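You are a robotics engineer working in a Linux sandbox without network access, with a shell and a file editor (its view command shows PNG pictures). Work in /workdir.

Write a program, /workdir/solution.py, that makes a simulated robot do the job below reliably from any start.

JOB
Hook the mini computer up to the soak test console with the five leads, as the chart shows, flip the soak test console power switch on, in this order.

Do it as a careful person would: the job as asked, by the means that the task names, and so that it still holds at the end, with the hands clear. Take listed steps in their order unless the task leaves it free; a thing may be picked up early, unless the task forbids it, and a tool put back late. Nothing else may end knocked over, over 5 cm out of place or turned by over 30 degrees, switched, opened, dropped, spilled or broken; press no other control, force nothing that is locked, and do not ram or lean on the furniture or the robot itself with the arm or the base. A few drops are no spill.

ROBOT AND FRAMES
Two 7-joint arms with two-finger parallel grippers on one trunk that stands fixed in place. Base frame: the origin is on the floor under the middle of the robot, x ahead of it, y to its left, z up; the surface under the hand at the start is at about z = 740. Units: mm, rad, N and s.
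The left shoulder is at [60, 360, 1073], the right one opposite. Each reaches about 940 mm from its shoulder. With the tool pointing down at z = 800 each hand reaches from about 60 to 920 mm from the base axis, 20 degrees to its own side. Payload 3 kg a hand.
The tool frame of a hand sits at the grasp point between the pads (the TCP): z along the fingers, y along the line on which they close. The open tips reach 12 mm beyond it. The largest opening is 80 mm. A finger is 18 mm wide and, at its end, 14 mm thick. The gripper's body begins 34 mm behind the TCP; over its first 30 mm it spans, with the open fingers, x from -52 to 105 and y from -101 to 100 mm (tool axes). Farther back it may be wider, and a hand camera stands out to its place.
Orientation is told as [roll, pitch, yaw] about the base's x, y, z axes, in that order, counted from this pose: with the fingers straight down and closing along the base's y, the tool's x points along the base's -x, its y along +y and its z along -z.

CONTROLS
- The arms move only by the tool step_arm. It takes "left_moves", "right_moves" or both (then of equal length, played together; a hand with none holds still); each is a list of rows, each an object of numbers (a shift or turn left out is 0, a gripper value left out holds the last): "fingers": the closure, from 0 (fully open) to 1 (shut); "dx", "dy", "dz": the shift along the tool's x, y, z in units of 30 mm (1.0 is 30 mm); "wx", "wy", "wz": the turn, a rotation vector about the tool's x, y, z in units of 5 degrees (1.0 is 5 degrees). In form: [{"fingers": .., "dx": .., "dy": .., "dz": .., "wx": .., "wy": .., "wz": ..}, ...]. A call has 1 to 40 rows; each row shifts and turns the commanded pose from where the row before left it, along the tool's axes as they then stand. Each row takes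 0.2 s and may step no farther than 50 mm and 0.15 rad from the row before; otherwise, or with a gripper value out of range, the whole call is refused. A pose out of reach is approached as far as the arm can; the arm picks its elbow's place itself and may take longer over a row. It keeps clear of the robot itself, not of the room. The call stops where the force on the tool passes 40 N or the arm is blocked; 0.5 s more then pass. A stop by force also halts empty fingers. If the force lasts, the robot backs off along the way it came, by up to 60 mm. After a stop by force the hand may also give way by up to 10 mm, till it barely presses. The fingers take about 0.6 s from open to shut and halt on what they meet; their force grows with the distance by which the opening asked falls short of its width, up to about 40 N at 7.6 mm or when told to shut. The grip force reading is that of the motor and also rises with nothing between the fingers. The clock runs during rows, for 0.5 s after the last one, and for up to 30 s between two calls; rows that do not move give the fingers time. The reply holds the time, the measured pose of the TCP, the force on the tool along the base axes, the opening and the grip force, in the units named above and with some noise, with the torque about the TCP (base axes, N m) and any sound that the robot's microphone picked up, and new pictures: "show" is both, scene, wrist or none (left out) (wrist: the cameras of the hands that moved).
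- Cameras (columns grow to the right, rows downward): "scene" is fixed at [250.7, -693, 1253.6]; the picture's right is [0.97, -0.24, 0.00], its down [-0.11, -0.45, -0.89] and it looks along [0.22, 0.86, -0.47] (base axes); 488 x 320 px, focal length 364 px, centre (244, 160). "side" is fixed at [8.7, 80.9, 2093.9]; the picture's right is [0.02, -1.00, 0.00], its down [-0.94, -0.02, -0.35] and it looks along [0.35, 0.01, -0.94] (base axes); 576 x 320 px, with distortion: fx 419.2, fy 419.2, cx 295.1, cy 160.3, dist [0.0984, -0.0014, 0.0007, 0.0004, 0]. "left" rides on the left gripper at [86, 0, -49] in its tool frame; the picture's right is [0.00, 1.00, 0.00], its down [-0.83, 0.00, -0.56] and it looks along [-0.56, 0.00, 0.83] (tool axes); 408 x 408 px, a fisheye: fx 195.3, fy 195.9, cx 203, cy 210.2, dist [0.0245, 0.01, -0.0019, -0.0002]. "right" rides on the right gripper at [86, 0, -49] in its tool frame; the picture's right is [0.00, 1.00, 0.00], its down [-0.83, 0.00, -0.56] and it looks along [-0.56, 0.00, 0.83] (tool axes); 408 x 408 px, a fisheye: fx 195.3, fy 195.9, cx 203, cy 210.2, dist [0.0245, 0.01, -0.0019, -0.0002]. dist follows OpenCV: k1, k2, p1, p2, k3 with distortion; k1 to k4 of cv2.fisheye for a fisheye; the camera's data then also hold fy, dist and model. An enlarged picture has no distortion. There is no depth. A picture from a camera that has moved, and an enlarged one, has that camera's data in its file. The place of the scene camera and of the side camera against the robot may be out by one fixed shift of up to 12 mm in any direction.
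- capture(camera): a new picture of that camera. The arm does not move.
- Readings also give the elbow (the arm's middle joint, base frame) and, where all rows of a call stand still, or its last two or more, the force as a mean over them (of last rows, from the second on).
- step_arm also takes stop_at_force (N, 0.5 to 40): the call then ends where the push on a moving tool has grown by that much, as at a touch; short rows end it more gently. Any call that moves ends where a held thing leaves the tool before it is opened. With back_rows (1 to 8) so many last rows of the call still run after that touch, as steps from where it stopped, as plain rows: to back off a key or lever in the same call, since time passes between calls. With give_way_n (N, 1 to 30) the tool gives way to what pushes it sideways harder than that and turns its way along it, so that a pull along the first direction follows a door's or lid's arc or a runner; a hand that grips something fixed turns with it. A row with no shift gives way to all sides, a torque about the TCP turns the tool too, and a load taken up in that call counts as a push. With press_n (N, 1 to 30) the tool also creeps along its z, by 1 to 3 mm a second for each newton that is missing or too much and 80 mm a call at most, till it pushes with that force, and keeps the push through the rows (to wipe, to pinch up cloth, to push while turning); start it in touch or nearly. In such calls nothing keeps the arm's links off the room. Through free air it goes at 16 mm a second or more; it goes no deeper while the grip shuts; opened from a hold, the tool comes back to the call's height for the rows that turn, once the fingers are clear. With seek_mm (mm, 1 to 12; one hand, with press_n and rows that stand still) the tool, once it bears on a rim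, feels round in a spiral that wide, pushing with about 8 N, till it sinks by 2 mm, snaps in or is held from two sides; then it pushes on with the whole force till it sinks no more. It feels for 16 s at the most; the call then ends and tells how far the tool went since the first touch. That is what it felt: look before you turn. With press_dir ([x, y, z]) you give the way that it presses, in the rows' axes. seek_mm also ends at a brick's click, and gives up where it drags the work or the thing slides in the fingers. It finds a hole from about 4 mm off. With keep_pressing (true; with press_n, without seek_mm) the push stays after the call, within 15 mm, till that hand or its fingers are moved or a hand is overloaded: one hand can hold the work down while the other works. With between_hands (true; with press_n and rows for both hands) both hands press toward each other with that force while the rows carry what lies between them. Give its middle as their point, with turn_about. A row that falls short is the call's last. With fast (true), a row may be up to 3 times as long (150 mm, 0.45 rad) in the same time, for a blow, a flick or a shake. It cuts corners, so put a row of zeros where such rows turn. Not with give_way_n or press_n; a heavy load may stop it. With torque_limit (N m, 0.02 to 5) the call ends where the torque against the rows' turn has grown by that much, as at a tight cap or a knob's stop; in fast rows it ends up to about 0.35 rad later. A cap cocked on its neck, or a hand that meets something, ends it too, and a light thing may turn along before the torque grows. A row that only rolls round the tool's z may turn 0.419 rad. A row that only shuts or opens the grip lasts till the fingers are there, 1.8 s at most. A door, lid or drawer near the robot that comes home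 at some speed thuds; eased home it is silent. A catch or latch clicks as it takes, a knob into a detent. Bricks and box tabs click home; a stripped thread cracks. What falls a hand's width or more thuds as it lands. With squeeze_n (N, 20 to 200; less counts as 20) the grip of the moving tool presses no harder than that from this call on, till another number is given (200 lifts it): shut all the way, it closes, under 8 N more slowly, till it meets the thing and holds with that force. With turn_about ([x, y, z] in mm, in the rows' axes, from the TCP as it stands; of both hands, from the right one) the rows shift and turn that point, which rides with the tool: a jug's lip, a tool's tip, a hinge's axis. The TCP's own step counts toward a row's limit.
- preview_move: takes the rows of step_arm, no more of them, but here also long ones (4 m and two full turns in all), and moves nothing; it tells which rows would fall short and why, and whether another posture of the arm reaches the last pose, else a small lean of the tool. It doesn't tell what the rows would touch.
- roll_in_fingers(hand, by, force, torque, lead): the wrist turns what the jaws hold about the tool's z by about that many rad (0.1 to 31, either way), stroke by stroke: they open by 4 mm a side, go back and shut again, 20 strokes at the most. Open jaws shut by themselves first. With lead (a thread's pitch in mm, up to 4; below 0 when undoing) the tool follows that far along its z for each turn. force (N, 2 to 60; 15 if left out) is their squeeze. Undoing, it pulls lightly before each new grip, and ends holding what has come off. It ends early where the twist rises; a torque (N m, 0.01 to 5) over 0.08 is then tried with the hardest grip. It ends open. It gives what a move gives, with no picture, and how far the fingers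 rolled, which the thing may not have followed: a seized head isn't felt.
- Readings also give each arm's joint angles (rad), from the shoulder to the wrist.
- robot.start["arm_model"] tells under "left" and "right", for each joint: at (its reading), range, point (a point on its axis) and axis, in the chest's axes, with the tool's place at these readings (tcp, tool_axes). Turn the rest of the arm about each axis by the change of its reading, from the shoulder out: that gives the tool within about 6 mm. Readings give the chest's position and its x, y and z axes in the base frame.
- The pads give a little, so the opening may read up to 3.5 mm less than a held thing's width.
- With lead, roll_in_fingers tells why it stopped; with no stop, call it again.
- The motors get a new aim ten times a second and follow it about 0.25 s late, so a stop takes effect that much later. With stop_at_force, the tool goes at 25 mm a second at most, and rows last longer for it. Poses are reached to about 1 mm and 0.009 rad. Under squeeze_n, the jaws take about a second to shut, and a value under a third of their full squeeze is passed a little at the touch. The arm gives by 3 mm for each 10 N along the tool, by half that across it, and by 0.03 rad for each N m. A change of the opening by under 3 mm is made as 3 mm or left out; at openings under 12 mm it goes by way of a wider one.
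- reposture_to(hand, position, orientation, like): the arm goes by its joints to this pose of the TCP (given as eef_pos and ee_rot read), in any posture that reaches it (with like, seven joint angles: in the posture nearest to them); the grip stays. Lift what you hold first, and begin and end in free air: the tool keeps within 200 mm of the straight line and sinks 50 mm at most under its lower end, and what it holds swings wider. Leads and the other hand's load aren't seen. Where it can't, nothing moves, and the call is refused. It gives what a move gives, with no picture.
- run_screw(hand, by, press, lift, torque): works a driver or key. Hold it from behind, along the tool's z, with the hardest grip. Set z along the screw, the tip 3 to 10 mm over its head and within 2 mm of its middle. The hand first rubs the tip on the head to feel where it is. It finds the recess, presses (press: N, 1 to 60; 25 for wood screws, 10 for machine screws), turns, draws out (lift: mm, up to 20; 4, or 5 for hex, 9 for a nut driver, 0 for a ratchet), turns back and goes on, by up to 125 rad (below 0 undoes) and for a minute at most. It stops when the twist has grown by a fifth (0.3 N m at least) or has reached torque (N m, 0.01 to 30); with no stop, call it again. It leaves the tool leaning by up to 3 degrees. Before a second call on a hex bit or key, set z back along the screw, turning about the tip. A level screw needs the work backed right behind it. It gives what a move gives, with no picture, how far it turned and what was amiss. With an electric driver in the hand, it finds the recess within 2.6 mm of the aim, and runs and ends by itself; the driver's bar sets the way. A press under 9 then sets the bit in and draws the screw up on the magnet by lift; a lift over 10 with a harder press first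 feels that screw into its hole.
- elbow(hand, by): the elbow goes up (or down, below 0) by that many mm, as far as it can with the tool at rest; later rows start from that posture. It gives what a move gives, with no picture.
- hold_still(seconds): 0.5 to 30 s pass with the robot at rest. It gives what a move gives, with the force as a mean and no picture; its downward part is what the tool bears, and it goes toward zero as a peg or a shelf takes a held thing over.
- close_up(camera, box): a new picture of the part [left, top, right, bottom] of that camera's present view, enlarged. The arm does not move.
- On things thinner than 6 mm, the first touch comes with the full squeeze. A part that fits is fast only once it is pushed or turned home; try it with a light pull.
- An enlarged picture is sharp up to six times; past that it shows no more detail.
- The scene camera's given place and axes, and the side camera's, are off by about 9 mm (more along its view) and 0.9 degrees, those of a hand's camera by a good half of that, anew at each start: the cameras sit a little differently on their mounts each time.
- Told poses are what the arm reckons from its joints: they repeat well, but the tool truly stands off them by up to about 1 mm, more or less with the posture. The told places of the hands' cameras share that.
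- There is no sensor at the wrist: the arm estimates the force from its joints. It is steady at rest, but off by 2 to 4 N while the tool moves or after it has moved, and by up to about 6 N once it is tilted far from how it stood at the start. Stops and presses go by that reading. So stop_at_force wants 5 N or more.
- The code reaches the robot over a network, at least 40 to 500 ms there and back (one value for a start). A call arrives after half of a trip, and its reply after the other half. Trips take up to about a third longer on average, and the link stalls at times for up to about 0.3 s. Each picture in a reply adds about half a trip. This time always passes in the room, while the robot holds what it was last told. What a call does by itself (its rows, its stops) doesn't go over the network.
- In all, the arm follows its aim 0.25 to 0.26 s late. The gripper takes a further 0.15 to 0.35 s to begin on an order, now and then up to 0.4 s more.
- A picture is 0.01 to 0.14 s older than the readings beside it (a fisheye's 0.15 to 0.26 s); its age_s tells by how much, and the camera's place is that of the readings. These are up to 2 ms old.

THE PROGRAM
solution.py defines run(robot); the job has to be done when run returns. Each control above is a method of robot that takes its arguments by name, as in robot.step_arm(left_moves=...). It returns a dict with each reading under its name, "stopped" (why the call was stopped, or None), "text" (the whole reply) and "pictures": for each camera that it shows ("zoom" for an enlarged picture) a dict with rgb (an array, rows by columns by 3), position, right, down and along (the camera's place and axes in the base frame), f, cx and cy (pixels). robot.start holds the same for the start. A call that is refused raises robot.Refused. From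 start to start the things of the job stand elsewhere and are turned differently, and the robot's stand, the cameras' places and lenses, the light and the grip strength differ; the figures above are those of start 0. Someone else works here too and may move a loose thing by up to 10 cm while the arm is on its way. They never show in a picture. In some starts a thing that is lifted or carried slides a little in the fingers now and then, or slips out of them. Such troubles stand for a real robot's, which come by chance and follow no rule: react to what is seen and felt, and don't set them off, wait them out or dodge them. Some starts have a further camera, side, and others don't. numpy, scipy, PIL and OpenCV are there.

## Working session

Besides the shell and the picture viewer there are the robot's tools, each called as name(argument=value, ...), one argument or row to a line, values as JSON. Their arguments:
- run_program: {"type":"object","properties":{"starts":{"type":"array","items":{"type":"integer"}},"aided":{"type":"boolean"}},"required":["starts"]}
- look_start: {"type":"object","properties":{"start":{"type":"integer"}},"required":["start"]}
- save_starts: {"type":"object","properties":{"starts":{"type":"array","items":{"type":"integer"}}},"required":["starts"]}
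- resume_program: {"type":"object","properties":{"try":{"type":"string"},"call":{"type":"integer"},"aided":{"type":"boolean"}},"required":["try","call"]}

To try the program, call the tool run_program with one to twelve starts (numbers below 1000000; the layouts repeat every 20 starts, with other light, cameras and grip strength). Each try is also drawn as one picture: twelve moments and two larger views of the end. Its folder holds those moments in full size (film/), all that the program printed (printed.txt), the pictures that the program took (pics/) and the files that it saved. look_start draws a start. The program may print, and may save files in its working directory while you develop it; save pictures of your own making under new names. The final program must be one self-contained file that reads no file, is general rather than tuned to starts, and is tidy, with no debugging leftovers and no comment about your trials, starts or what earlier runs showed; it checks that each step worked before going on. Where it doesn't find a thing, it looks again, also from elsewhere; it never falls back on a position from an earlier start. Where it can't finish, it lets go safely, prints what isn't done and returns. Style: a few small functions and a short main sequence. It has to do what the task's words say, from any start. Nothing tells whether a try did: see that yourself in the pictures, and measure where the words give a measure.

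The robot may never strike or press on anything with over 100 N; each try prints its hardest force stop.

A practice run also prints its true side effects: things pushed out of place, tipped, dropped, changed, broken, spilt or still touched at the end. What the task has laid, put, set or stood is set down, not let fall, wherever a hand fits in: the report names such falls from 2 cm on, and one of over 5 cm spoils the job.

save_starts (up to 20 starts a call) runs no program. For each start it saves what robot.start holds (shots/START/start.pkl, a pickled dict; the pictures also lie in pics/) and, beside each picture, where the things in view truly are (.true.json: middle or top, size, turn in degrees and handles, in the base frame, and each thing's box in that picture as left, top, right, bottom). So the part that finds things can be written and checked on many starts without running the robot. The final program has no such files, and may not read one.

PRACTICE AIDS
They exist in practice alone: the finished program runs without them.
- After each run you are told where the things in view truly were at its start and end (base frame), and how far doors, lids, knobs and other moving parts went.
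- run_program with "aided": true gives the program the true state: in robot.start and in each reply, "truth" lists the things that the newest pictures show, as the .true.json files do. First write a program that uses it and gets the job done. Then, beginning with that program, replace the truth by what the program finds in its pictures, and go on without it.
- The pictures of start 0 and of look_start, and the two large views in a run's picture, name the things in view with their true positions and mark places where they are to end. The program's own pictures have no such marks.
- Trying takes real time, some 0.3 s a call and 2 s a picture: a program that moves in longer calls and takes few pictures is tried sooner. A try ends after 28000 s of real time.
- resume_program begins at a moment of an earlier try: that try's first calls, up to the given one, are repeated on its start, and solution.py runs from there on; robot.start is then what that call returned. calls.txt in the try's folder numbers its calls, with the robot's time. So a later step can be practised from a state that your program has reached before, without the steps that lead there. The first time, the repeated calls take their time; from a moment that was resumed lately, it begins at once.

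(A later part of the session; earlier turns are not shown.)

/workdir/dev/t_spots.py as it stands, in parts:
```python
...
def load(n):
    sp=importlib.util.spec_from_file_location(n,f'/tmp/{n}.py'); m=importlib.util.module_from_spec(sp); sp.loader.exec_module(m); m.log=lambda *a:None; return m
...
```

run_program(
  starts=[312,313,314,315,316,317,318,319,320,322,323,341],
)

```text
start 312: the program ran to its end; ended at 1533 s after 810 calls; force stops 2, the hardest at 43 N; side effects: none; picture: runs/063_start312/film.png
truly, at the start (base frame, mm): red power lead middle [304.0, 106.0, 742.0]; red power plug middle [357.0, 335.0, 746.0], turned -14.0 degrees; red power plug middle [261.0, -127.0, 746.0], turned 169.0 degrees; black video lead middle [380.0, 166.0, 744.0]; black video plug middle [420.0, 399.0, 745.0], turned -10.0 degrees; black video plug middle [323.0, -64.0, 748.0], turned 162.0 degrees; blue usb lead middle [291.0, 217.0, 744.0]; blue usb plug middle [333.0, 446.0, 745.0], turned -14.0 degrees; blue usb plug middle [306.0, -10.0, 746.0], turned -157.0 degrees; yellow network lead middle [414.0, 69.0, 743.0]; yellow network plug middle [395.0, 306.0, 747.0], turned 7.0 degrees; yellow network plug middle [431.0, -169.0, 746.0], turned -176.0 degrees; green sound lead middle [312.0, 93.0, 744.0]; green sound plug middle [288.0, 326.0, 746.0], turned -6.0 degrees; green sound plug middle [350.0, -139.0, 745.0], turned -175.0 degrees; soak test console power switch middle [527.0, -70.0, 839.0], turned to -0.0 degrees (shut 0.0, open 26.0)
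truly, at the end (base frame, mm): red power lead middle [393.0, 266.0, 765.0]; red power plug middle [483.0, 438.0, 782.0], turned -88.0 degrees; red power plug middle [484.0, 99.0, 782.0], turned -92.0 degrees; black video lead middle [377.0, 258.0, 756.0]; black video plug middle [482.0, 404.0, 781.0], turned -89.0 degrees; black video plug middle [482.0, 135.0, 781.0], turned -89.0 degrees; blue usb lead middle [395.0, 166.0, 763.0]; blue usb plug middle [483.0, 334.0, 782.0], turned -90.0 degrees; blue usb plug middle [483.0, -4.0, 782.0], turned -90.0 degrees; yellow network lead middle [381.0, 162.0, 756.0]; yellow network plug middle [486.0, 302.0, 782.0], turned -91.0 degrees; yellow network plug middle [486.0, 31.0, 782.0], turned -89.0 degrees; green sound lead middle [381.0, 102.0, 758.0]; green sound plug middle [487.0, 242.0, 782.0], turned -90.0 degrees; green sound plug middle [487.0, -38.0, 782.0], turned -90.0 degrees; soak test console power switch middle [535.0, -70.0, 839.0], turned to 26.0 degrees (shut 0.0, open 26.0)
truly, parts that move: soak test console power switch turns from 0 (shut) to 26 (open) degrees: -0 at the start, -0 to 26 on the way, 26 at the end

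start 313: the program ran to its end; ended at 1372 s after 812 calls; force stops 4, the hardest at 43 N; side effects: none; picture: runs/063_start313/film.png
truly, at the start (base frame, mm): red power lead middle [395.0, -48.0, 743.0]; red power plug middle [361.0, 185.0, 746.0], turned 9.0 degrees; red power plug middle [444.0, -279.0, 746.0], turned -166.0 degrees; black video lead middle [412.0, 53.0, 742.0]; black video plug middle [396.0, 289.0, 745.0], turned 4.0 degrees; black video plug middle [468.0, -174.0, 745.0], turned -154.0 degrees; blue usb lead middle [296.0, 43.0, 742.0]; blue usb plug middle [257.0, 269.0, 745.0], turned 5.0 degrees; blue usb plug middle [323.0, -184.0, 745.0], turned 170.0 degrees; yellow network lead middle [390.0, -70.0, 743.0]; yellow network plug middle [389.0, 168.0, 747.0], turned 0.0 degrees; yellow network plug middle [397.0, -310.0, 746.0], turned 180.0 degrees; green sound lead middle [292.0, -51.0, 743.0]; green sound plug middle [311.0, 186.0, 745.0], turned -6.0 degrees; green sound plug middle [272.0, -287.0, 745.0], turned 175.0 degrees; soak test console power switch middle [520.0, -231.0, 839.0], turned to -0.0 degrees (shut 0.0, open 26.0)
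truly, at the end (base frame, mm): red power lead middle [393.0, 103.0, 765.0]; red power plug middle [484.0, 273.0, 782.0], turned -89.0 degrees; red power plug middle [483.0, -62.0, 782.0], turned -91.0 degrees; black video lead middle [375.0, 101.0, 756.0]; black video plug middle [482.0, 239.0, 782.0], turned -90.0 degrees; black video plug middle [482.0, -26.0, 781.0], turned -90.0 degrees; blue usb lead middle [393.0, -1.0, 765.0]; blue usb plug middle [483.0, 169.0, 782.0], turned -89.0 degrees; blue usb plug middle [483.0, -166.0, 782.0], turned -90.0 degrees; yellow network lead middle [378.0, -3.0, 757.0]; yellow network plug middle [486.0, 136.0, 782.0], turned -88.0 degrees; yellow network plug middle [486.0, -131.0, 782.0], turned -90.0 degrees; green sound lead middle [380.0, -61.0, 759.0]; green sound plug middle [487.0, 77.0, 782.0], turned -90.0 degrees; green sound plug middle [487.0, -199.0, 782.0], turned -90.0 degrees; soak test console power switch middle [535.0, -232.0, 839.0], turned to 26.0 degrees (shut 0.0, open 26.0)
truly, parts that move: soak test console power switch turns from 0 (shut) to 26 (open) degrees: -0 at the start, -0 to 26 on the way, 26 at the end

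start 314: the program ran to its end; ended at 1263 s after 747 calls; force stops 1, the hardest at 40 N; side effects: none; picture: runs/063_start314/film.png
truly, at the start (base frame, mm): red power lead middle [468.0, 234.0, 742.0]; red power plug middle [469.0, 472.0, 746.0], turned 0.0 degrees; red power plug middle [467.0, -4.0, 746.0], turned 180.0 degrees; black video lead middle [529.0, 214.0, 742.0]; black video plug middle [516.0, 452.0, 745.0], turned 3.0 degrees; black video plug middle [541.0, -24.0, 745.0], turned -177.0 degrees; blue usb lead middle [385.0, 75.0, 742.0]; blue usb plug middle [381.0, 313.0, 745.0], turned 1.0 degrees; blue usb plug middle [389.0, -162.0, 745.0], turned -179.0 degrees; yellow network lead middle [446.0, 77.0, 742.0]; yellow network plug middle [443.0, 315.0, 746.0], turned 1.0 degrees; yellow network plug middle [449.0, -162.0, 746.0], turned -179.0 degrees; green sound lead middle [414.0, 253.0, 743.0]; green sound plug middle [438.0, 490.0, 745.0], turned -6.0 degrees; green sound plug middle [387.0, 16.0, 746.0], turned 172.0 degrees; soak test console power switch middle [627.0, -67.0, 839.0], turned to -0.0 degrees (shut 0.0, open 26.0)
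truly, at the end (base frame, mm): red power lead middle [500.0, 271.0, 757.0]; red power plug middle [584.0, 447.0, 782.0], turned -89.0 degrees; red power plug middle [584.0, 102.0, 782.0], turned -91.0 degrees; black video lead middle [476.0, 272.0, 757.0]; black video plug middle [582.0, 413.0, 781.0], turned -88.0 degrees; black video plug middle [582.0, 137.0, 781.0], turned -90.0 degrees; blue usb lead middle [496.0, 167.0, 768.0]; blue usb plug middle [583.0, 343.0, 782.0], turned -89.0 degrees; blue usb plug middle [583.0, -2.0, 782.0], turned -90.0 degrees; yellow network lead middle [479.0, 171.0, 760.0]; yellow network plug middle [586.0, 310.0, 782.0], turned -89.0 degrees; yellow network plug middle [586.0, 33.0, 782.0], turned -90.0 degrees; green sound lead middle [483.0, 111.0, 759.0]; green sound plug middle [587.0, 252.0, 782.0], turned -90.0 degrees; green sound plug middle [587.0, -36.0, 782.0], turned -90.0 degrees; soak test console power switch middle [635.0, -68.0, 839.0], turned to 26.0 degrees (shut 0.0, open 26.0)
truly, parts that move: soak test console power switch turns from 0 (shut) to 26 (open) degrees: -0 at the start, -0 to 26 on the way, 26 at the end

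start 315: the program ran to its end; ended at 1466 s after 988 calls; force stops 2, the hardest at 42 N; side effects: none; picture: runs/063_start315/film.png
truly, at the start (base frame, mm): red power lead middle [461.0, 124.0, 743.0]; red power plug middle [449.0, 359.0, 746.0], turned -5.0 degrees; red power plug middle [460.0, -110.0, 746.0], turned 171.0 degrees; black video lead middle [510.0, 143.0, 742.0]; black video plug middle [497.0, 379.0, 745.0], turned 2.0 degrees; black video plug middle [527.0, -93.0, 745.0], turned -175.0 degrees; blue usb lead middle [373.0, 125.0, 742.0]; blue usb plug middle [391.0, 362.0, 745.0], turned -4.0 degrees; blue usb plug middle [355.0, -112.0, 745.0], turned 176.0 degrees; yellow network lead middle [472.0, 60.0, 745.0]; yellow network plug middle [492.0, 291.0, 749.0], turned 4.0 degrees; yellow network plug middle [419.0, -167.0, 746.0], turned 167.0 degrees; green sound lead middle [513.0, 235.0, 743.0]; green sound plug middle [458.0, 466.0, 745.0], turned 11.0 degrees; green sound plug middle [562.0, 4.0, 745.0], turned -171.0 degrees; soak test console power switch middle [632.0, -125.0, 839.0], turned to -0.0 degrees (shut 0.0, open 26.0)
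truly, at the end (base frame, mm): red power lead middle [494.0, 187.0, 757.0]; red power plug middle [584.0, 363.0, 782.0], turned -89.0 degrees; red power plug middle [584.0, 44.0, 782.0], turned -90.0 degrees; black video lead middle [471.0, 206.0, 758.0]; black video plug middle [582.0, 329.0, 781.0], turned -90.0 degrees; black video plug middle [582.0, 81.0, 781.0], turned -91.0 degrees; blue usb lead middle [488.0, 98.0, 765.0]; blue usb plug middle [583.0, 259.0, 782.0], turned -90.0 degrees; blue usb plug middle [583.0, -59.0, 782.0], turned -90.0 degrees; yellow network lead middle [492.0, 70.0, 761.0]; yellow network plug middle [586.0, 225.0, 782.0], turned -88.0 degrees; yellow network plug middle [586.0, -24.0, 782.0], turned -90.0 degrees; green sound lead middle [496.0, 65.0, 760.0]; green sound plug middle [587.0, 167.0, 782.0], turned -90.0 degrees; green sound plug middle [587.0, -93.0, 782.0], turned -90.0 degrees; soak test console power switch middle [635.0, -125.0, 839.0], turned to 26.0 degrees (shut 0.0, open 26.0)
truly, parts that move: soak test console power switch turns from 0 (shut) to 26 (open) degrees: -0 at the start, -0 to 26 on the way, 26 at the end

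start 316: the program ran to its end; ended at 1410 s after 804 calls; force stops 4, the hardest at 43 N; side effects: none; picture: runs/063_start316/film.png
truly, at the start (base frame, mm): red power lead middle [370.0, 28.0, 743.0]; red power plug middle [359.0, 265.0, 746.0], turned 9.0 degrees; red power plug middle [374.0, -210.0, 746.0], turned -179.0 degrees; black video lead middle [455.0, 37.0, 742.0]; black video plug middle [459.0, 275.0, 745.0], turned -1.0 degrees; black video plug middle [450.0, -201.0, 745.0], turned 179.0 degrees; blue usb lead middle [292.0, 32.0, 742.0]; blue usb plug middle [269.0, 269.0, 745.0], turned 6.0 degrees; blue usb plug middle [315.0, -204.0, 745.0], turned -174.0 degrees; yellow network lead middle [404.0, -51.0, 742.0]; yellow network plug middle [405.0, 187.0, 746.0], turned 0.0 degrees; yellow network plug middle [403.0, -290.0, 746.0], turned 180.0 degrees; green sound lead middle [348.0, 105.0, 742.0]; green sound plug middle [369.0, 343.0, 745.0], turned -3.0 degrees; green sound plug middle [327.0, -133.0, 745.0], turned 175.0 degrees; soak test console power switch middle [519.0, -155.0, 839.0], turned to -0.0 degrees (shut 0.0, open 26.0)
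truly, at the end (base frame, mm): red power lead middle [384.0, 173.0, 767.0]; red power plug middle [484.0, 321.0, 782.0], turned 90.0 degrees; red power plug middle [482.0, 15.0, 782.0], turned 89.0 degrees; black video lead middle [376.0, 152.0, 756.0]; black video plug middle [482.0, 288.0, 782.0], turned -90.0 degrees; black video plug middle [482.0, 51.0, 782.0], turned -89.0 degrees; blue usb lead middle [384.0, 63.0, 764.0]; blue usb plug middle [483.0, 217.0, 782.0], turned -90.0 degrees; blue usb plug middle [483.0, -88.0, 782.0], turned -91.0 degrees; yellow network lead middle [373.0, 57.0, 759.0]; yellow network plug middle [486.0, 184.0, 782.0], turned -89.0 degrees; yellow network plug middle [486.0, -53.0, 782.0], turned -90.0 degrees; green sound lead middle [376.0, 0.0, 758.0]; green sound plug middle [487.0, 125.0, 782.0], turned -90.0 degrees; green sound plug middle [487.0, -122.0, 782.0], turned -90.0 degrees; soak test console power switch middle [535.0, -154.0, 839.0], turned to 26.0 degrees (shut 0.0, open 26.0)
truly, parts that move: soak test console power switch turns from 0 (shut) to 26 (open) degrees: -0 at the start, -0 to 26 on the way, 26 at the end

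start 317: the program ran to its end; ended at 1176 s after 789 calls; force stops 3, the hardest at 43 N; side effects: none; picture: runs/063_start317/film.png
truly, at the start (base frame, mm): red power lead middle [399.0, -15.0, 744.0]; red power plug middle [332.0, 210.0, 746.0], turned 7.0 degrees; red power plug middle [439.0, -242.0, 746.0], turned 174.0 degrees; black video lead middle [401.0, 22.0, 743.0]; black video plug middle [436.0, 255.0, 745.0], turned -9.0 degrees; black video plug middle [369.0, -212.0, 745.0], turned 174.0 degrees; blue usb lead middle [270.0, -4.0, 742.0]; blue usb plug middle [280.0, 233.0, 745.0], turned -2.0 degrees; blue usb plug middle [260.0, -241.0, 745.0], turned 178.0 degrees; yellow network lead middle [369.0, -46.0, 743.0]; yellow network plug middle [405.0, 187.0, 747.0], turned -7.0 degrees; yellow network plug middle [338.0, -281.0, 746.0], turned 171.0 degrees; green sound lead middle [357.0, 187.0, 742.0]; green sound plug middle [388.0, 424.0, 745.0], turned -7.0 degrees; green sound plug middle [328.0, -51.0, 745.0], turned 173.0 degrees; soak test console power switch middle [525.0, -167.0, 839.0], turned to -0.0 degrees (shut 0.0, open 26.0)
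truly, at the end (base frame, mm): red power lead middle [384.0, 160.0, 763.0]; red power plug middle [483.0, 317.0, 782.0], turned -90.0 degrees; red power plug middle [484.0, 9.0, 782.0], turned -90.0 degrees; black video lead middle [373.0, 148.0, 756.0]; black video plug middle [482.0, 283.0, 782.0], turned -89.0 degrees; black video plug middle [482.0, 44.0, 781.0], turned -89.0 degrees; blue usb lead middle [383.0, 56.0, 765.0]; blue usb plug middle [483.0, 212.0, 781.0], turned -86.0 degrees; blue usb plug middle [483.0, -95.0, 782.0], turned -91.0 degrees; yellow network lead middle [374.0, 61.0, 759.0]; yellow network plug middle [486.0, 180.0, 782.0], turned -89.0 degrees; yellow network plug middle [486.0, -60.0, 782.0], turned -91.0 degrees; green sound lead middle [378.0, 7.0, 759.0]; green sound plug middle [487.0, 122.0, 782.0], turned -90.0 degrees; green sound plug middle [486.0, -129.0, 782.0], turned -91.0 degrees; soak test console power switch middle [535.0, -161.0, 839.0], turned to 26.0 degrees (shut 0.0, open 26.0)
truly, parts that move: soak test console power switch turns from 0 (shut) to 26 (open) degrees: -0 at the start, -0 to 26 on the way, 26 at the end

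start 318: the program ran to its end; ended at 1137 s after 785 calls; force stops 2, the hardest at 44 N; side effects: none; picture: runs/063_start318/film.png
truly, at the start (base frame, mm): red power lead middle [407.0, 61.0, 743.0]; red power plug middle [351.0, 287.0, 753.0], turned 26.0 degrees; red power plug middle [423.0, -176.0, 746.0], turned -177.0 degrees; black video lead middle [489.0, 155.0, 742.0]; black video plug middle [496.0, 393.0, 745.0], turned -2.0 degrees; black video plug middle [481.0, -84.0, 745.0], turned 177.0 degrees; blue usb lead middle [332.0, 83.0, 742.0]; blue usb plug middle [345.0, 320.0, 745.0], turned -3.0 degrees; blue usb plug middle [320.0, -154.0, 745.0], turned 177.0 degrees; yellow network lead middle [461.0, 63.0, 742.0]; yellow network plug middle [465.0, 301.0, 746.0], turned -2.0 degrees; yellow network plug middle [460.0, -176.0, 746.0], turned 179.0 degrees; green sound lead middle [391.0, 215.0, 742.0]; green sound plug middle [432.0, 450.0, 745.0], turned -10.0 degrees; green sound plug middle [350.0, -21.0, 745.0], turned 170.0 degrees; soak test console power switch middle [573.0, -120.0, 839.0], turned to -0.0 degrees (shut 0.0, open 26.0)
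truly, at the end (base frame, mm): red power lead middle [436.0, 209.0, 765.0]; red power plug middle [534.0, 371.0, 782.0], turned -89.0 degrees; red power plug middle [534.0, 56.0, 782.0], turned -90.0 degrees; black video lead middle [422.0, 210.0, 757.0]; black video plug middle [532.0, 337.0, 781.0], turned -90.0 degrees; black video plug middle [532.0, 92.0, 782.0], turned -90.0 degrees; blue usb lead middle [436.0, 108.0, 766.0]; blue usb plug middle [533.0, 267.0, 782.0], turned -90.0 degrees; blue usb plug middle [533.0, -47.0, 782.0], turned -90.0 degrees; yellow network lead middle [425.0, 107.0, 757.0]; yellow network plug middle [536.0, 234.0, 782.0], turned -90.0 degrees; yellow network plug middle [536.0, -12.0, 782.0], turned -90.0 degrees; green sound lead middle [428.0, 56.0, 761.0]; green sound plug middle [536.0, 175.0, 782.0], turned -90.0 degrees; green sound plug middle [537.0, -81.0, 782.0], turned -90.0 degrees; soak test console power switch middle [585.0, -113.0, 839.0], turned to 26.0 degrees (shut 0.0, open 26.0)
truly, parts that move: soak test console power switch turns from 0 (shut) to 26 (open) degrees: -0 at the start, -0 to 26 on the way, 26 at the end

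start 319: the program ran to its end; ended at 1649 s after 1091 calls; force stops 5, the hardest at 43 N; side effects: none; picture: runs/063_start319/film.png
truly, at the start (base frame, mm): red power lead middle [481.0, -64.0, 743.0]; red power plug middle [454.0, 170.0, 746.0], turned 3.0 degrees; red power plug middle [506.0, -298.0, 746.0], turned -175.0 degrees; black video lead middle [536.0, 124.0, 742.0]; black video plug middle [553.0, 361.0, 745.0], turned -4.0 degrees; black video plug middle [519.0, -114.0, 745.0], turned 175.0 degrees; blue usb lead middle [367.0, 73.0, 742.0]; blue usb plug middle [358.0, 311.0, 745.0], turned 2.0 degrees; blue usb plug middle [377.0, -164.0, 745.0], turned -178.0 degrees; yellow network lead middle [500.0, 35.0, 743.0]; yellow network plug middle [492.0, 274.0, 746.0], turned 0.0 degrees; yellow network plug middle [521.0, -201.0, 747.0], turned -168.0 degrees; green sound lead middle [410.0, -10.0, 742.0]; green sound plug middle [409.0, 229.0, 745.0], turned 0.0 degrees; green sound plug middle [411.0, -249.0, 745.0], turned -180.0 degrees; soak test console power switch middle [613.0, -153.0, 839.0], turned to -0.0 degrees (shut 0.0, open 26.0)
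truly, at the end (base frame, mm): red power lead middle [523.0, 140.0, 764.0]; red power plug middle [583.0, 334.0, 782.0], turned -87.0 degrees; red power plug middle [583.0, 9.0, 782.0], turned -88.0 degrees; black video lead middle [484.0, 186.0, 752.0]; black video plug middle [582.0, 301.0, 781.0], turned -90.0 degrees; black video plug middle [582.0, 46.0, 782.0], turned -90.0 degrees; blue usb lead middle [489.0, 67.0, 765.0]; blue usb plug middle [583.0, 231.0, 782.0], turned -89.0 degrees; blue usb plug middle [583.0, -93.0, 782.0], turned -91.0 degrees; yellow network lead middle [504.0, 102.0, 761.0]; yellow network plug middle [586.0, 199.0, 782.0], turned -92.0 degrees; yellow network plug middle [586.0, -57.0, 782.0], turned -92.0 degrees; green sound lead middle [478.0, 7.0, 759.0]; green sound plug middle [587.0, 139.0, 782.0], turned -90.0 degrees; green sound plug middle [587.0, -127.0, 782.0], turned -90.0 degrees; soak test console power switch middle [635.0, -159.0, 839.0], turned to 26.0 degrees (shut 0.0, open 26.0)
truly, parts that move: soak test console power switch turns from 0 (shut) to 26 (open) degrees: -0 at the start, -0 to 26 on the way, 26 at the end

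start 320: the program ran to its end; ended at 2232 s after 1455 calls; force stops 1, the hardest at 68 N; side effects: none; picture: runs/063_start320/film.png
truly, at the start (base frame, mm): red power lead middle [367.0, 7.0, 742.0]; red power plug middle [347.0, 243.0, 746.0], turned 5.0 degrees; red power plug middle [387.0, -230.0, 746.0], turned -175.0 degrees; black video lead middle [413.0, 137.0, 742.0]; black video plug middle [408.0, 376.0, 745.0], turned 1.0 degrees; black video plug middle [417.0, -101.0, 745.0], turned -180.0 degrees; blue usb lead middle [278.0, 126.0, 742.0]; blue usb plug middle [291.0, 363.0, 745.0], turned -3.0 degrees; blue usb plug middle [264.0, -111.0, 745.0], turned 177.0 degrees; yellow network lead middle [447.0, 46.0, 742.0]; yellow network plug middle [463.0, 284.0, 746.0], turned -4.0 degrees; yellow network plug middle [430.0, -192.0, 746.0], turned 174.0 degrees; green sound lead middle [319.0, 161.0, 742.0]; green sound plug middle [328.0, 400.0, 745.0], turned -2.0 degrees; green sound plug middle [310.0, -78.0, 745.0], turned 178.0 degrees; soak test console power switch middle [522.0, -110.0, 839.0], turned to -0.0 degrees (shut 0.0, open 26.0)
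truly, at the end (base frame, mm): red power lead middle [388.0, 215.0, 760.0]; red power plug middle [482.0, 375.0, 782.0], turned -92.0 degrees; red power plug middle [483.0, 55.0, 781.0], turned -90.0 degrees; black video lead middle [371.0, 215.0, 755.0]; black video plug middle [478.0, 342.0, 781.0], turned -93.0 degrees; black video plug middle [482.0, 91.0, 782.0], turned -90.0 degrees; blue usb lead middle [318.0, 148.0, 750.0]; blue usb plug middle [475.0, 272.0, 781.0], turned -93.0 degrees; blue usb plug middle [266.0, -72.0, 745.0], turned 173.0 degrees; yellow network lead middle [284.0, 303.0, 717.0]; yellow network plug middle [476.0, 239.0, 782.0], turned -95.0 degrees; yellow network plug middle [205.0, 331.0, 534.0], turned 5.0 degrees; green sound lead middle [350.0, 212.0, 761.0]; green sound plug middle [473.0, 180.0, 782.0], turned -94.0 degrees; green sound plug middle [302.0, 42.0, 746.0], turned 170.0 degrees; soak test console power switch middle [533.0, -114.0, 839.0], turned to -0.0 degrees (shut 0.0, open 26.0)
truly, parts that move: soak test console power switch turns from 0 (shut) to 26 (open) degrees: -0 at the start, -0 to -0 on the way, -0 at the end
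Stopped, as no way is found to plug the yellow lead into the console. Not done: the yellow lead is not in the console, the blue lead is not in the console, the green lead is not in the console, the console is not switched on

start 322: the program ran to its end; ended at 1648 s after 888 calls; force stops 3, the hardest at 43 N; side effects: none; picture: runs/063_start322/film.png
truly, at the start (base frame, mm): red power lead middle [371.0, 54.0, 742.0]; red power plug middle [368.0, 291.0, 746.0], turned 1.0 degrees; red power plug middle [374.0, -184.0, 746.0], turned -179.0 degrees; black video lead middle [434.0, 51.0, 743.0]; black video plug middle [431.0, 288.0, 745.0], turned 0.0 degrees; black video plug middle [461.0, -184.0, 746.0], turned -167.0 degrees; blue usb lead middle [282.0, 12.0, 743.0]; blue usb plug middle [296.0, 248.0, 749.0], turned -5.0 degrees; blue usb plug middle [280.0, -226.0, 745.0], turned 180.0 degrees; yellow network lead middle [424.0, -37.0, 744.0]; yellow network plug middle [404.0, 198.0, 747.0], turned 4.0 degrees; yellow network plug middle [442.0, -272.0, 746.0], turned -175.0 degrees; green sound lead middle [301.0, 146.0, 742.0]; green sound plug middle [297.0, 384.0, 745.0], turned 0.0 degrees; green sound plug middle [302.0, -91.0, 745.0], turned -180.0 degrees; soak test console power switch middle [520.0, -177.0, 839.0], turned to -0.0 degrees (shut 0.0, open 26.0)
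truly, at the end (base frame, mm): red power lead middle [385.0, 150.0, 763.0]; red power plug middle [484.0, 305.0, 782.0], turned -90.0 degrees; red power plug middle [484.0, -3.0, 782.0], turned -90.0 degrees; black video lead middle [371.0, 141.0, 758.0]; black video plug middle [482.0, 271.0, 781.0], turned -90.0 degrees; black video plug middle [482.0, 32.0, 782.0], turned -89.0 degrees; blue usb lead middle [384.0, 43.0, 766.0]; blue usb plug middle [483.0, 201.0, 782.0], turned -89.0 degrees; blue usb plug middle [483.0, -107.0, 782.0], turned -90.0 degrees; yellow network lead middle [374.0, 41.0, 757.0]; yellow network plug middle [486.0, 167.0, 782.0], turned -89.0 degrees; yellow network plug middle [486.0, -72.0, 782.0], turned -90.0 degrees; green sound lead middle [377.0, -7.0, 762.0]; green sound plug middle [487.0, 109.0, 782.0], turned -90.0 degrees; green sound plug middle [487.0, -140.0, 782.0], turned -90.0 degrees; soak test console power switch middle [535.0, -173.0, 839.0], turned to 26.0 degrees (shut 0.0, open 26.0)
truly, parts that move: soak test console power switch turns from 0 (shut) to 26 (open) degrees: -0 at the start, -0 to 26 on the way, 26 at the end

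start 323: the program ran to its end; ended at 1348 s after 728 calls; force stops 2, the hardest at 44 N; side effects: none; picture: runs/063_start323/film.png
truly, at the start (base frame, mm): red power lead middle [509.0, 110.0, 742.0]; red power plug middle [460.0, 341.0, 746.0], turned 19.0 degrees; red power plug middle [527.0, -126.0, 746.0], turned -172.0 degrees; black video lead middle [539.0, 222.0, 742.0]; black video plug middle [534.0, 460.0, 745.0], turned 1.0 degrees; black video plug middle [543.0, -17.0, 745.0], turned 180.0 degrees; blue usb lead middle [376.0, 153.0, 742.0]; blue usb plug middle [380.0, 390.0, 745.0], turned -1.0 degrees; blue usb plug middle [371.0, -85.0, 745.0], turned 179.0 degrees; yellow network lead middle [475.0, 144.0, 744.0]; yellow network plug middle [521.0, 374.0, 747.0], turned 0.0 degrees; yellow network plug middle [431.0, -84.0, 746.0], turned -176.0 degrees; green sound lead middle [440.0, 178.0, 743.0]; green sound plug middle [424.0, 415.0, 745.0], turned 7.0 degrees; green sound plug middle [474.0, -57.0, 745.0], turned -164.0 degrees; soak test console power switch middle [606.0, -8.0, 839.0], turned to -0.0 degrees (shut 0.0, open 26.0)
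truly, at the end (base frame, mm): red power lead middle [496.0, 326.0, 763.0]; red power plug middle [584.0, 498.0, 782.0], turned -89.0 degrees; red power plug middle [584.0, 158.0, 782.0], turned -91.0 degrees; black video lead middle [477.0, 326.0, 756.0]; black video plug middle [582.0, 464.0, 781.0], turned -90.0 degrees; black video plug middle [582.0, 194.0, 782.0], turned -90.0 degrees; blue usb lead middle [494.0, 222.0, 766.0]; blue usb plug middle [583.0, 394.0, 782.0], turned -89.0 degrees; blue usb plug middle [583.0, 55.0, 782.0], turned -91.0 degrees; yellow network lead middle [478.0, 216.0, 758.0]; yellow network plug middle [586.0, 361.0, 782.0], turned -88.0 degrees; yellow network plug middle [586.0, 90.0, 782.0], turned -91.0 degrees; green sound lead middle [483.0, 164.0, 759.0]; green sound plug middle [587.0, 302.0, 782.0], turned -90.0 degrees; green sound plug middle [587.0, 21.0, 782.0], turned -90.0 degrees; soak test console power switch middle [635.0, -11.0, 839.0], turned to 26.0 degrees (shut 0.0, open 26.0)
truly, parts that move: soak test console power switch turns from 0 (shut) to 26 (open) degrees: -0 at the start, -0 to 26 on the way, 26 at the end

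start 341: the program ran to its end; ended at 1212 s after 743 calls; force stops 3, the hardest at 46 N; side effects: none; picture: runs/063_start341/film.png
truly, at the start (base frame, mm): red power lead middle [384.0, 24.0, 742.0]; red power plug middle [430.0, 257.0, 746.0], turned -11.0 degrees; red power plug middle [338.0, -210.0, 746.0], turned 169.0 degrees; black video lead middle [477.0, 165.0, 742.0]; black video plug middle [488.0, 403.0, 745.0], turned -2.0 degrees; black video plug middle [467.0, -74.0, 745.0], turned 178.0 degrees; blue usb lead middle [329.0, 202.0, 742.0]; blue usb plug middle [345.0, 439.0, 745.0], turned -4.0 degrees; blue usb plug middle [314.0, -35.0, 745.0], turned 176.0 degrees; yellow network lead middle [442.0, 87.0, 742.0]; yellow network plug middle [438.0, 325.0, 746.0], turned 1.0 degrees; yellow network plug middle [447.0, -152.0, 746.0], turned -179.0 degrees; green sound lead middle [373.0, 170.0, 742.0]; green sound plug middle [386.0, 409.0, 745.0], turned -3.0 degrees; green sound plug middle [354.0, -68.0, 745.0], turned 173.0 degrees; soak test console power switch middle [566.0, -127.0, 839.0], turned to -0.0 degrees (shut 0.0, open 26.0)
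truly, at the end (base frame, mm): red power lead middle [436.0, 201.0, 762.0]; red power plug middle [534.0, 361.0, 782.0], turned -89.0 degrees; red power plug middle [533.0, 46.0, 781.0], turned -91.0 degrees; black video lead middle [428.0, 215.0, 758.0]; black video plug middle [532.0, 326.0, 781.0], turned -88.0 degrees; black video plug middle [532.0, 81.0, 782.0], turned -90.0 degrees; blue usb lead middle [436.0, 96.0, 767.0]; blue usb plug middle [533.0, 257.0, 782.0], turned -90.0 degrees; blue usb plug middle [533.0, -58.0, 782.0], turned -91.0 degrees; yellow network lead middle [425.0, 100.0, 757.0]; yellow network plug middle [536.0, 224.0, 782.0], turned -90.0 degrees; yellow network plug middle [536.0, -23.0, 782.0], turned -90.0 degrees; green sound lead middle [427.0, 44.0, 760.0]; green sound plug middle [536.0, 165.0, 782.0], turned -90.0 degrees; green sound plug middle [537.0, -92.0, 782.0], turned -90.0 degrees; soak test console power switch middle [585.0, -124.0, 839.0], turned to 26.0 degrees (shut 0.0, open 26.0)
truly, parts that move: soak test console power switch turns from 0 (shut) to 26 (open) degrees: -0 at the start, -0 to 26 on the way, 26 at the end
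```

```bash
cd /workdir; cmp solution.py /tmp/solution_063.py && echo same; ls runs/063_start320 | head; ls runs/063_start320/pics | wc -l; wc -l runs/063_start320/calls.txt; cat dev/t_pics.py
```

```text
same
calls.txt
film
film.png
pics
printed.txt
solution.py
660
1455 runs/063_start320/calls.txt
import sys,cv2,numpy as np
d='/workdir/runs/'+sys.argv[1]+'/pics/'; cols=int(sys.argv[2]); sc=float(sys.argv[3]); ims=[]
for n in sys.argv[4:]:
    im=cv2.imread(d+f'{int(n):03d}_zoom.png'); im=cv2.resize(im,(int(408*sc),)*2,interpolation=cv2.INTER_AREA); cv2.putText(im,n,(3,14),0,0.5,(255,0,255),1); ims.append(im)
while len(ims)%cols: ims.append(0*ims[0])
cv2.imwrite('/workdir/v/a.png',np.vstack([np.hstack(ims[i:i+cols]) for i in range(0,len(ims),cols)]))
```

View /workdir/runs/063_start320/film.png

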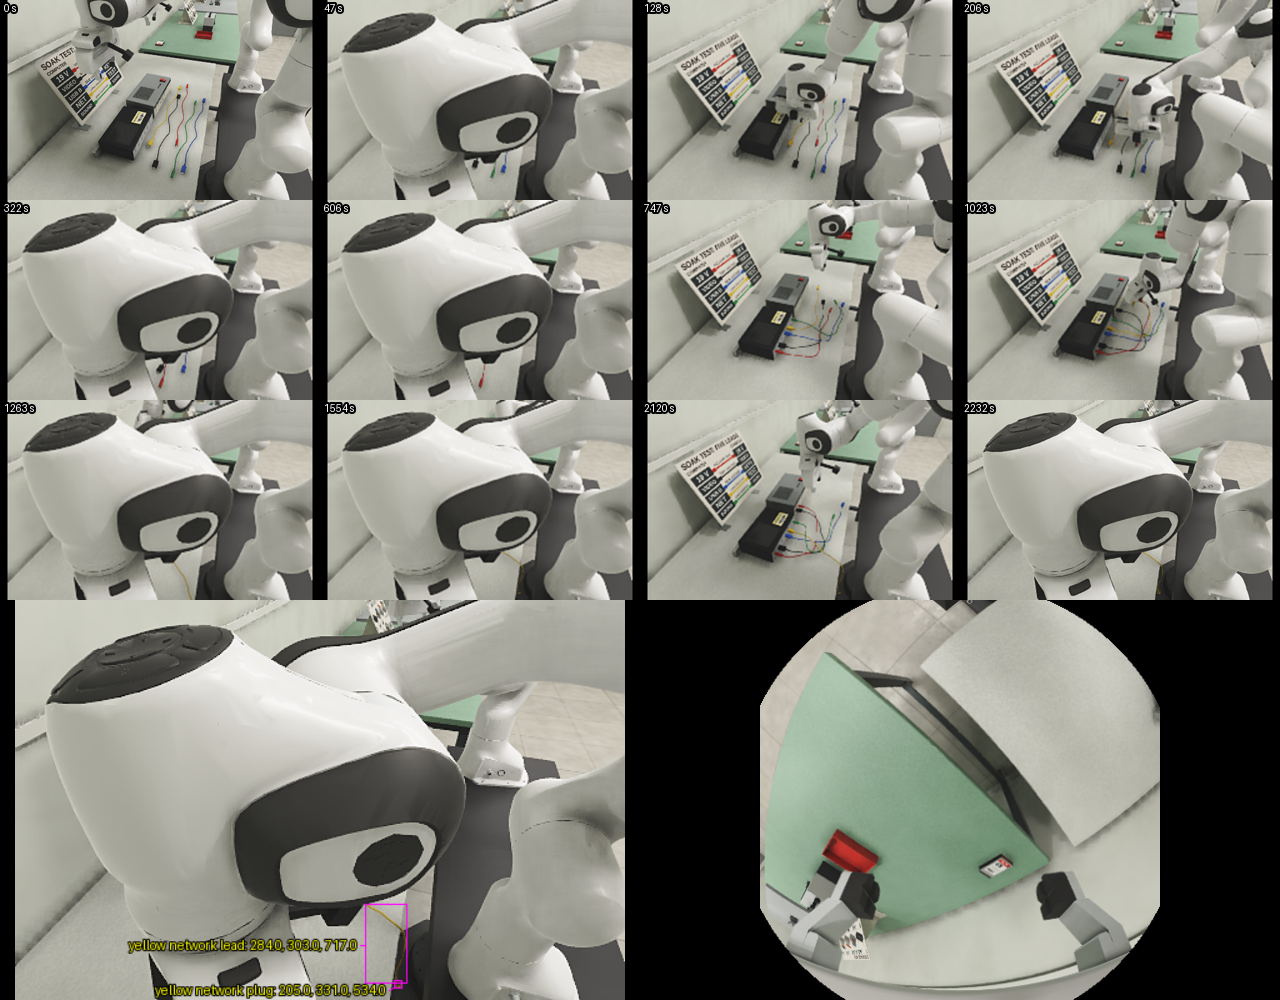

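```bash
cd /workdir; head -5 runs/063_start320/calls.txt | cut -c1-250; awk '{print}' runs/063_start320/calls.txt | grep -n -i "stop\|force" | grep -v "stop_at_force" | head -20 | cut -c1-250; ls runs/063_start320/pics | head -8; ls runs/063_start320/film; cat runs/063_start320/printed.txt
```

```text
1 0.8 s step_arm
2 2.0 s hold_still
3 2.2 s capture
4 3.3 s step_arm
5 4.5 s hold_still
000_left.json
000_left.png
000_right.json
000_right.png
000_scene.json
000_scene.png
000_side.json
000_side.png
00_0s.png
01_47s.png
02_128s.png
03_206s.png
04_322s.png
05_606s.png
06_747s.png
07_1023s.png
08_1263s.png
09_1554s.png
10_2120s.png
11_2232s.png
Stopped, as no way is found to plug the yellow lead into the console. Not done: the yellow lead is not in the console, the blue lead is not in the console, the green lead is not in the console, the console is not switched on
```

```bash
cd /workdir; python - <<'E'
import re,json,glob
rows=[l.split() for l in open('runs/063_start320/calls.txt')]
n=0
out=[]
for r in rows:
    if r[3] in('close_up','capture'):
        n+=1
        if 950<float(r[1])<1330:
            fs=glob.glob(f'runs/063_start320/pics/{n:03d}_*.json')
            j=json.load(open(fs[0])) if fs else {}
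            print(n,r[0],r[1],r[3],[f.split('/')[-1] for f in fs],[round(v) for v in j.get('position',[])])
E
```

```text
72 598 951.6 close_up [] []
73 599 952.2 close_up [] []
74 602 958.1 close_up [] []
75 620 982.0 close_up ['075_zoom.json'] [313, -42, 1047]
76 646 1049.4 close_up [] []
77 647 1050.1 close_up [] []
78 650 1054.3 close_up [] []
79 653 1058.7 close_up [] []
80 656 1065.1 close_up [] []
81 670 1087.6 close_up [] []
82 671 1088.4 close_up [] []
83 674 1092.0 close_up [] []
84 677 1095.7 close_up [] []
85 680 1100.8 close_up [] []
86 697 1123.8 close_up [] []
87 707 1141.3 close_up [] []
88 708 1142.0 close_up [] []
89 711 1145.3 close_up [] []
90 714 1149.2 close_up [] []
91 722 1163.9 close_up [] []
92 723 1164.6 close_up [] []
93 726 1168.2 close_up [] []
94 729 1172.0 close_up [] []
95 733 1179.0 close_up [] []
96 734 1179.8 close_up [] []
97 737 1183.8 close_up [] []
98 740 1188.3 close_up [] []
99 747 1200.0 close_up [] []
100 748 1200.8 close_up [] []
101 751 1204.3 close_up [] []
102 754 1208.9 close_up [] []
103 758 1216.0 close_up [] []
104 759 1216.7 close_up [] []
105 762 1220.7 close_up [] []
106 765 1224.4 close_up [] []
107 772 1236.6 close_up [] []
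108 773 1237.3 close_up [] []
109 776 1240.9 close_up [] []
110 779 1244.7 close_up [] []
111 783 1251.6 close_up ['111_zoom.json'] [321, 304, 1046]
112 784 1252.3 close_up ['112_zoom.json'] [321, 304, 1046]
113 787 1256.4 close_up ['113_zoom.json'] [321, 304, 1046]
114 790 1260.7 close_up [] []
115 797 1273.1 close_up [] []
116 798 1273.9 close_up [] []
117 801 1277.4 close_up [] []
118 804 1281.3 close_up [] []
119 808 1287.7 close_up [] []
120 809 1288.4 close_up ['120_zoom.json'] [430, 311, 892]
121 812 1291.8 close_up [] []
122 815 1296.1 close_up [] []
123 822 1307.1 close_up [] []
124 823 1307.9 close_up [] []
125 826 1312.2 close_up [] []
126 829 1316.3 close_up [] []
127 833 1322.6 close_up [] []
128 834 1323.5 close_up [] []
129 837 1327.8 close_up [] []
```

```bash
cd /workdir; python - <<'E'
import re,json,glob
fs=sorted(glob.glob('runs/063_start320/pics/*_zoom.json'),key=lambda f:int(f.split('/')[-1].split('_')[0]))
print(len(fs)); j=json.load(open(fs[0])); print({k:v for k,v in j.items()})
rows=[l.split() for l in open('runs/063_start320/calls.txt')]
cu=[r for r in rows if r[3]=='close_up']
print(len(cu))
for f,r in zip(fs,cu):
    if 740<float(r[1])<1180:
        j=json.load(open(f)); print(f.split('/')[-1][:4],r[0],r[1],[round(v) for v in j['position']],round(j['f']),end=' | ')
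E
```

```text
324
{'position': [429.7, 535.9, 907.6], 'right': [0.0029, 1.0, -0.0012], 'down': [0.9689, -0.0026, 0.2475], 'along': [0.2475, -0.0019, -0.9689], 'f': 370.3, 'cx': 205.2, 'cy': -2.5, 'age_s': 0.173}
324
519_ 467 749.5 [323, -48, 1047] 385 | 520_ 468 750.2 [323, -48, 1047] 245 | 523_ 471 757.8 [438, -144, 949] 1011 | 537_ 485 783.2 [322, -48, 1047] 385 | 538_ 486 783.9 [322, -48, 1047] 245 | 542_ 489 788.0 [323, -178, 1047] 245 | 545_ 492 792.0 [322, 112, 1047] 245 | 551_ 498 802.0 [396, 25, 868] 659 | 567_ 514 826.0 [322, -48, 1047] 385 | 568_ 515 826.8 [322, -48, 1047] 245 | 575_ 521 836.7 [362, 41, 847] 577 | 595_ 541 863.0 [344, 92, 821] 660 | 606_ 551 880.5 [322, -48, 1046] 385 | 607_ 552 881.3 [322, -48, 1046] 246 | 613_ 558 891.6 [316, 88, 867] 654 | 629_ 574 915.6 [322, -49, 1047] 385 | 630_ 575 916.5 [322, -49, 1047] 246 | 634_ 578 922.7 [358, 2, 866] 684 | 654_ 598 951.6 [322, -49, 1047] 385 | 655_ 599 952.2 [322, -49, 1047] 246 | 658_ 602 958.1 [318, 90, 847] 577 | 677_ 620 982.0 [344, 54, 821] 660 | 704_ 646 1049.4 [321, -50, 1046] 354 | 705_ 647 1050.1 [321, -50, 1046] 243 | 708_ 650 1054.3 [321, -179, 1047] 241 | 711_ 653 1058.7 [321, 109, 1047] 241 | 714_ 656 1065.1 [314, 92, 867] 568 | 729_ 670 1087.6 [320, -50, 1047] 354 | 730_ 671 1088.4 [320, -50, 1047] 241 | 733_ 674 1092.0 [320, -180, 1046] 241 | 736_ 677 1095.7 [320, 110, 1046] 241 | 739_ 680 1100.8 [338, 104, 846] 469 | 756_ 697 1123.8 [342, 54, 821] 477 | 767_ 707 1141.3 [320, -51, 1046] 354 | 768_ 708 1142.0 [320, -51, 1046] 242 | 771_ 711 1145.3 [320, -181, 1046] 241 | 774_ 714 1149.2 [321, 110, 1046] 241 | 782_ 722 1163.9 [322, -51, 1047] 385 | 783_ 723 1164.6 [322, -51, 1047] 246 | 786_ 726 1168.2 [322, -178, 1047] 246 | 789_ 729 1172.0 [323, 112, 1047] 246 | 793_ 733 1179.0 [322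, -49, 1046] 354 | 794_ 734 1179.8 [322, -49, 1046] 241 | 
```

```bash
cd /workdir; python dev/t_pics.py 063_start320 4 0.9 520 523 538 542 545 551 568 607 630 655 705 711
```

```text
(no output)
```

View /workdir/v/a.png

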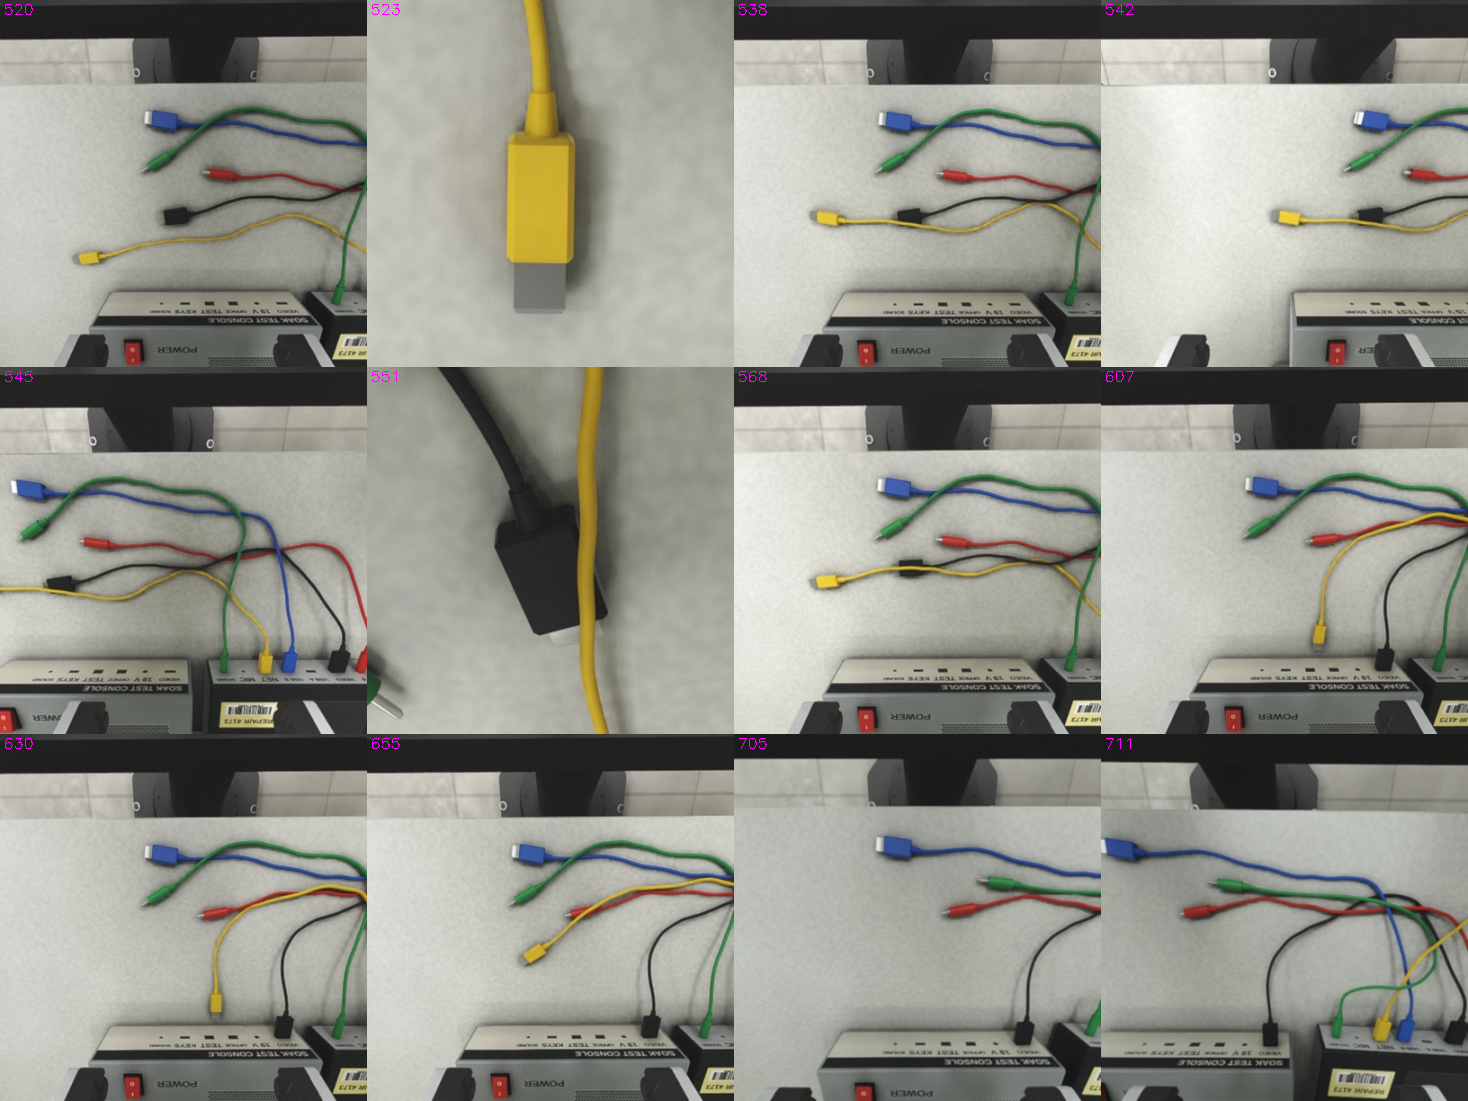

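```bash
cd /workdir; python dev/t_pics.py 063_start320 3 1.0 658 677 714; sed -n 600,648p runs/063_start320/calls.txt | awk '{printf "%s %s %s | ", $1,$2,$4}'; python - <<'E'
import cv2,numpy as np
a=cv2.imread('v/a.png'); f=cv2.imread('runs/063_start320/film/07_1023s.png'); print(f.shape)
f=cv2.resize(f,(a.shape[1],int(f.shape[0]*a.shape[1]/f.shape[1])))
cv2.imwrite('v/b.png',np.vstack([a,f]))
E
```

```text
600 956.8 reposture_to | 601 958.0 hold_still | 602 958.1 close_up | 603 960.2 step_arm | 604 962.8 step_arm | 605 964.7 step_arm | 606 966.6 step_arm | 607 967.9 step_arm | 608 969.3 step_arm | 609 970.4 reposture_to | 610 971.5 reposture_to | 611 972.7 reposture_to | 612 974.0 reposture_to | 613 975.2 reposture_to | 614 976.4 reposture_to | 615 977.7 reposture_to | 616 978.6 reposture_to | 617 979.6 reposture_to | 618 980.6 reposture_to | 619 981.8 hold_still | 620 982.0 close_up | 621 984.0 step_arm | 622 987.2 step_arm | 623 992.7 step_arm | 624 993.6 step_arm | 625 1007.2 step_arm | 626 1010.7 step_arm | 627 1015.4 step_arm | 628 1017.9 step_arm | 629 1018.9 reposture_to | 630 1019.9 reposture_to | 631 1021.0 reposture_to | 632 1022.2 reposture_to | 633 1023.5 reposture_to | 634 1024.7 reposture_to | 635 1026.0 reposture_to | 636 1027.2 reposture_to | 637 1033.3 step_arm | 638 1035.1 step_arm | 639 1037.2 step_arm | 640 1039.6 reposture_to | 641 1041.3 reposture_to | 642 1042.9 reposture_to | 643 1045.1 reposture_to | 644 1048.0 reposture_to | 645 1049.2 hold_still | 646 1049.4 close_up | 647 1050.1 close_up | 648 1052.9 reposture_to | (400, 640, 3)
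```

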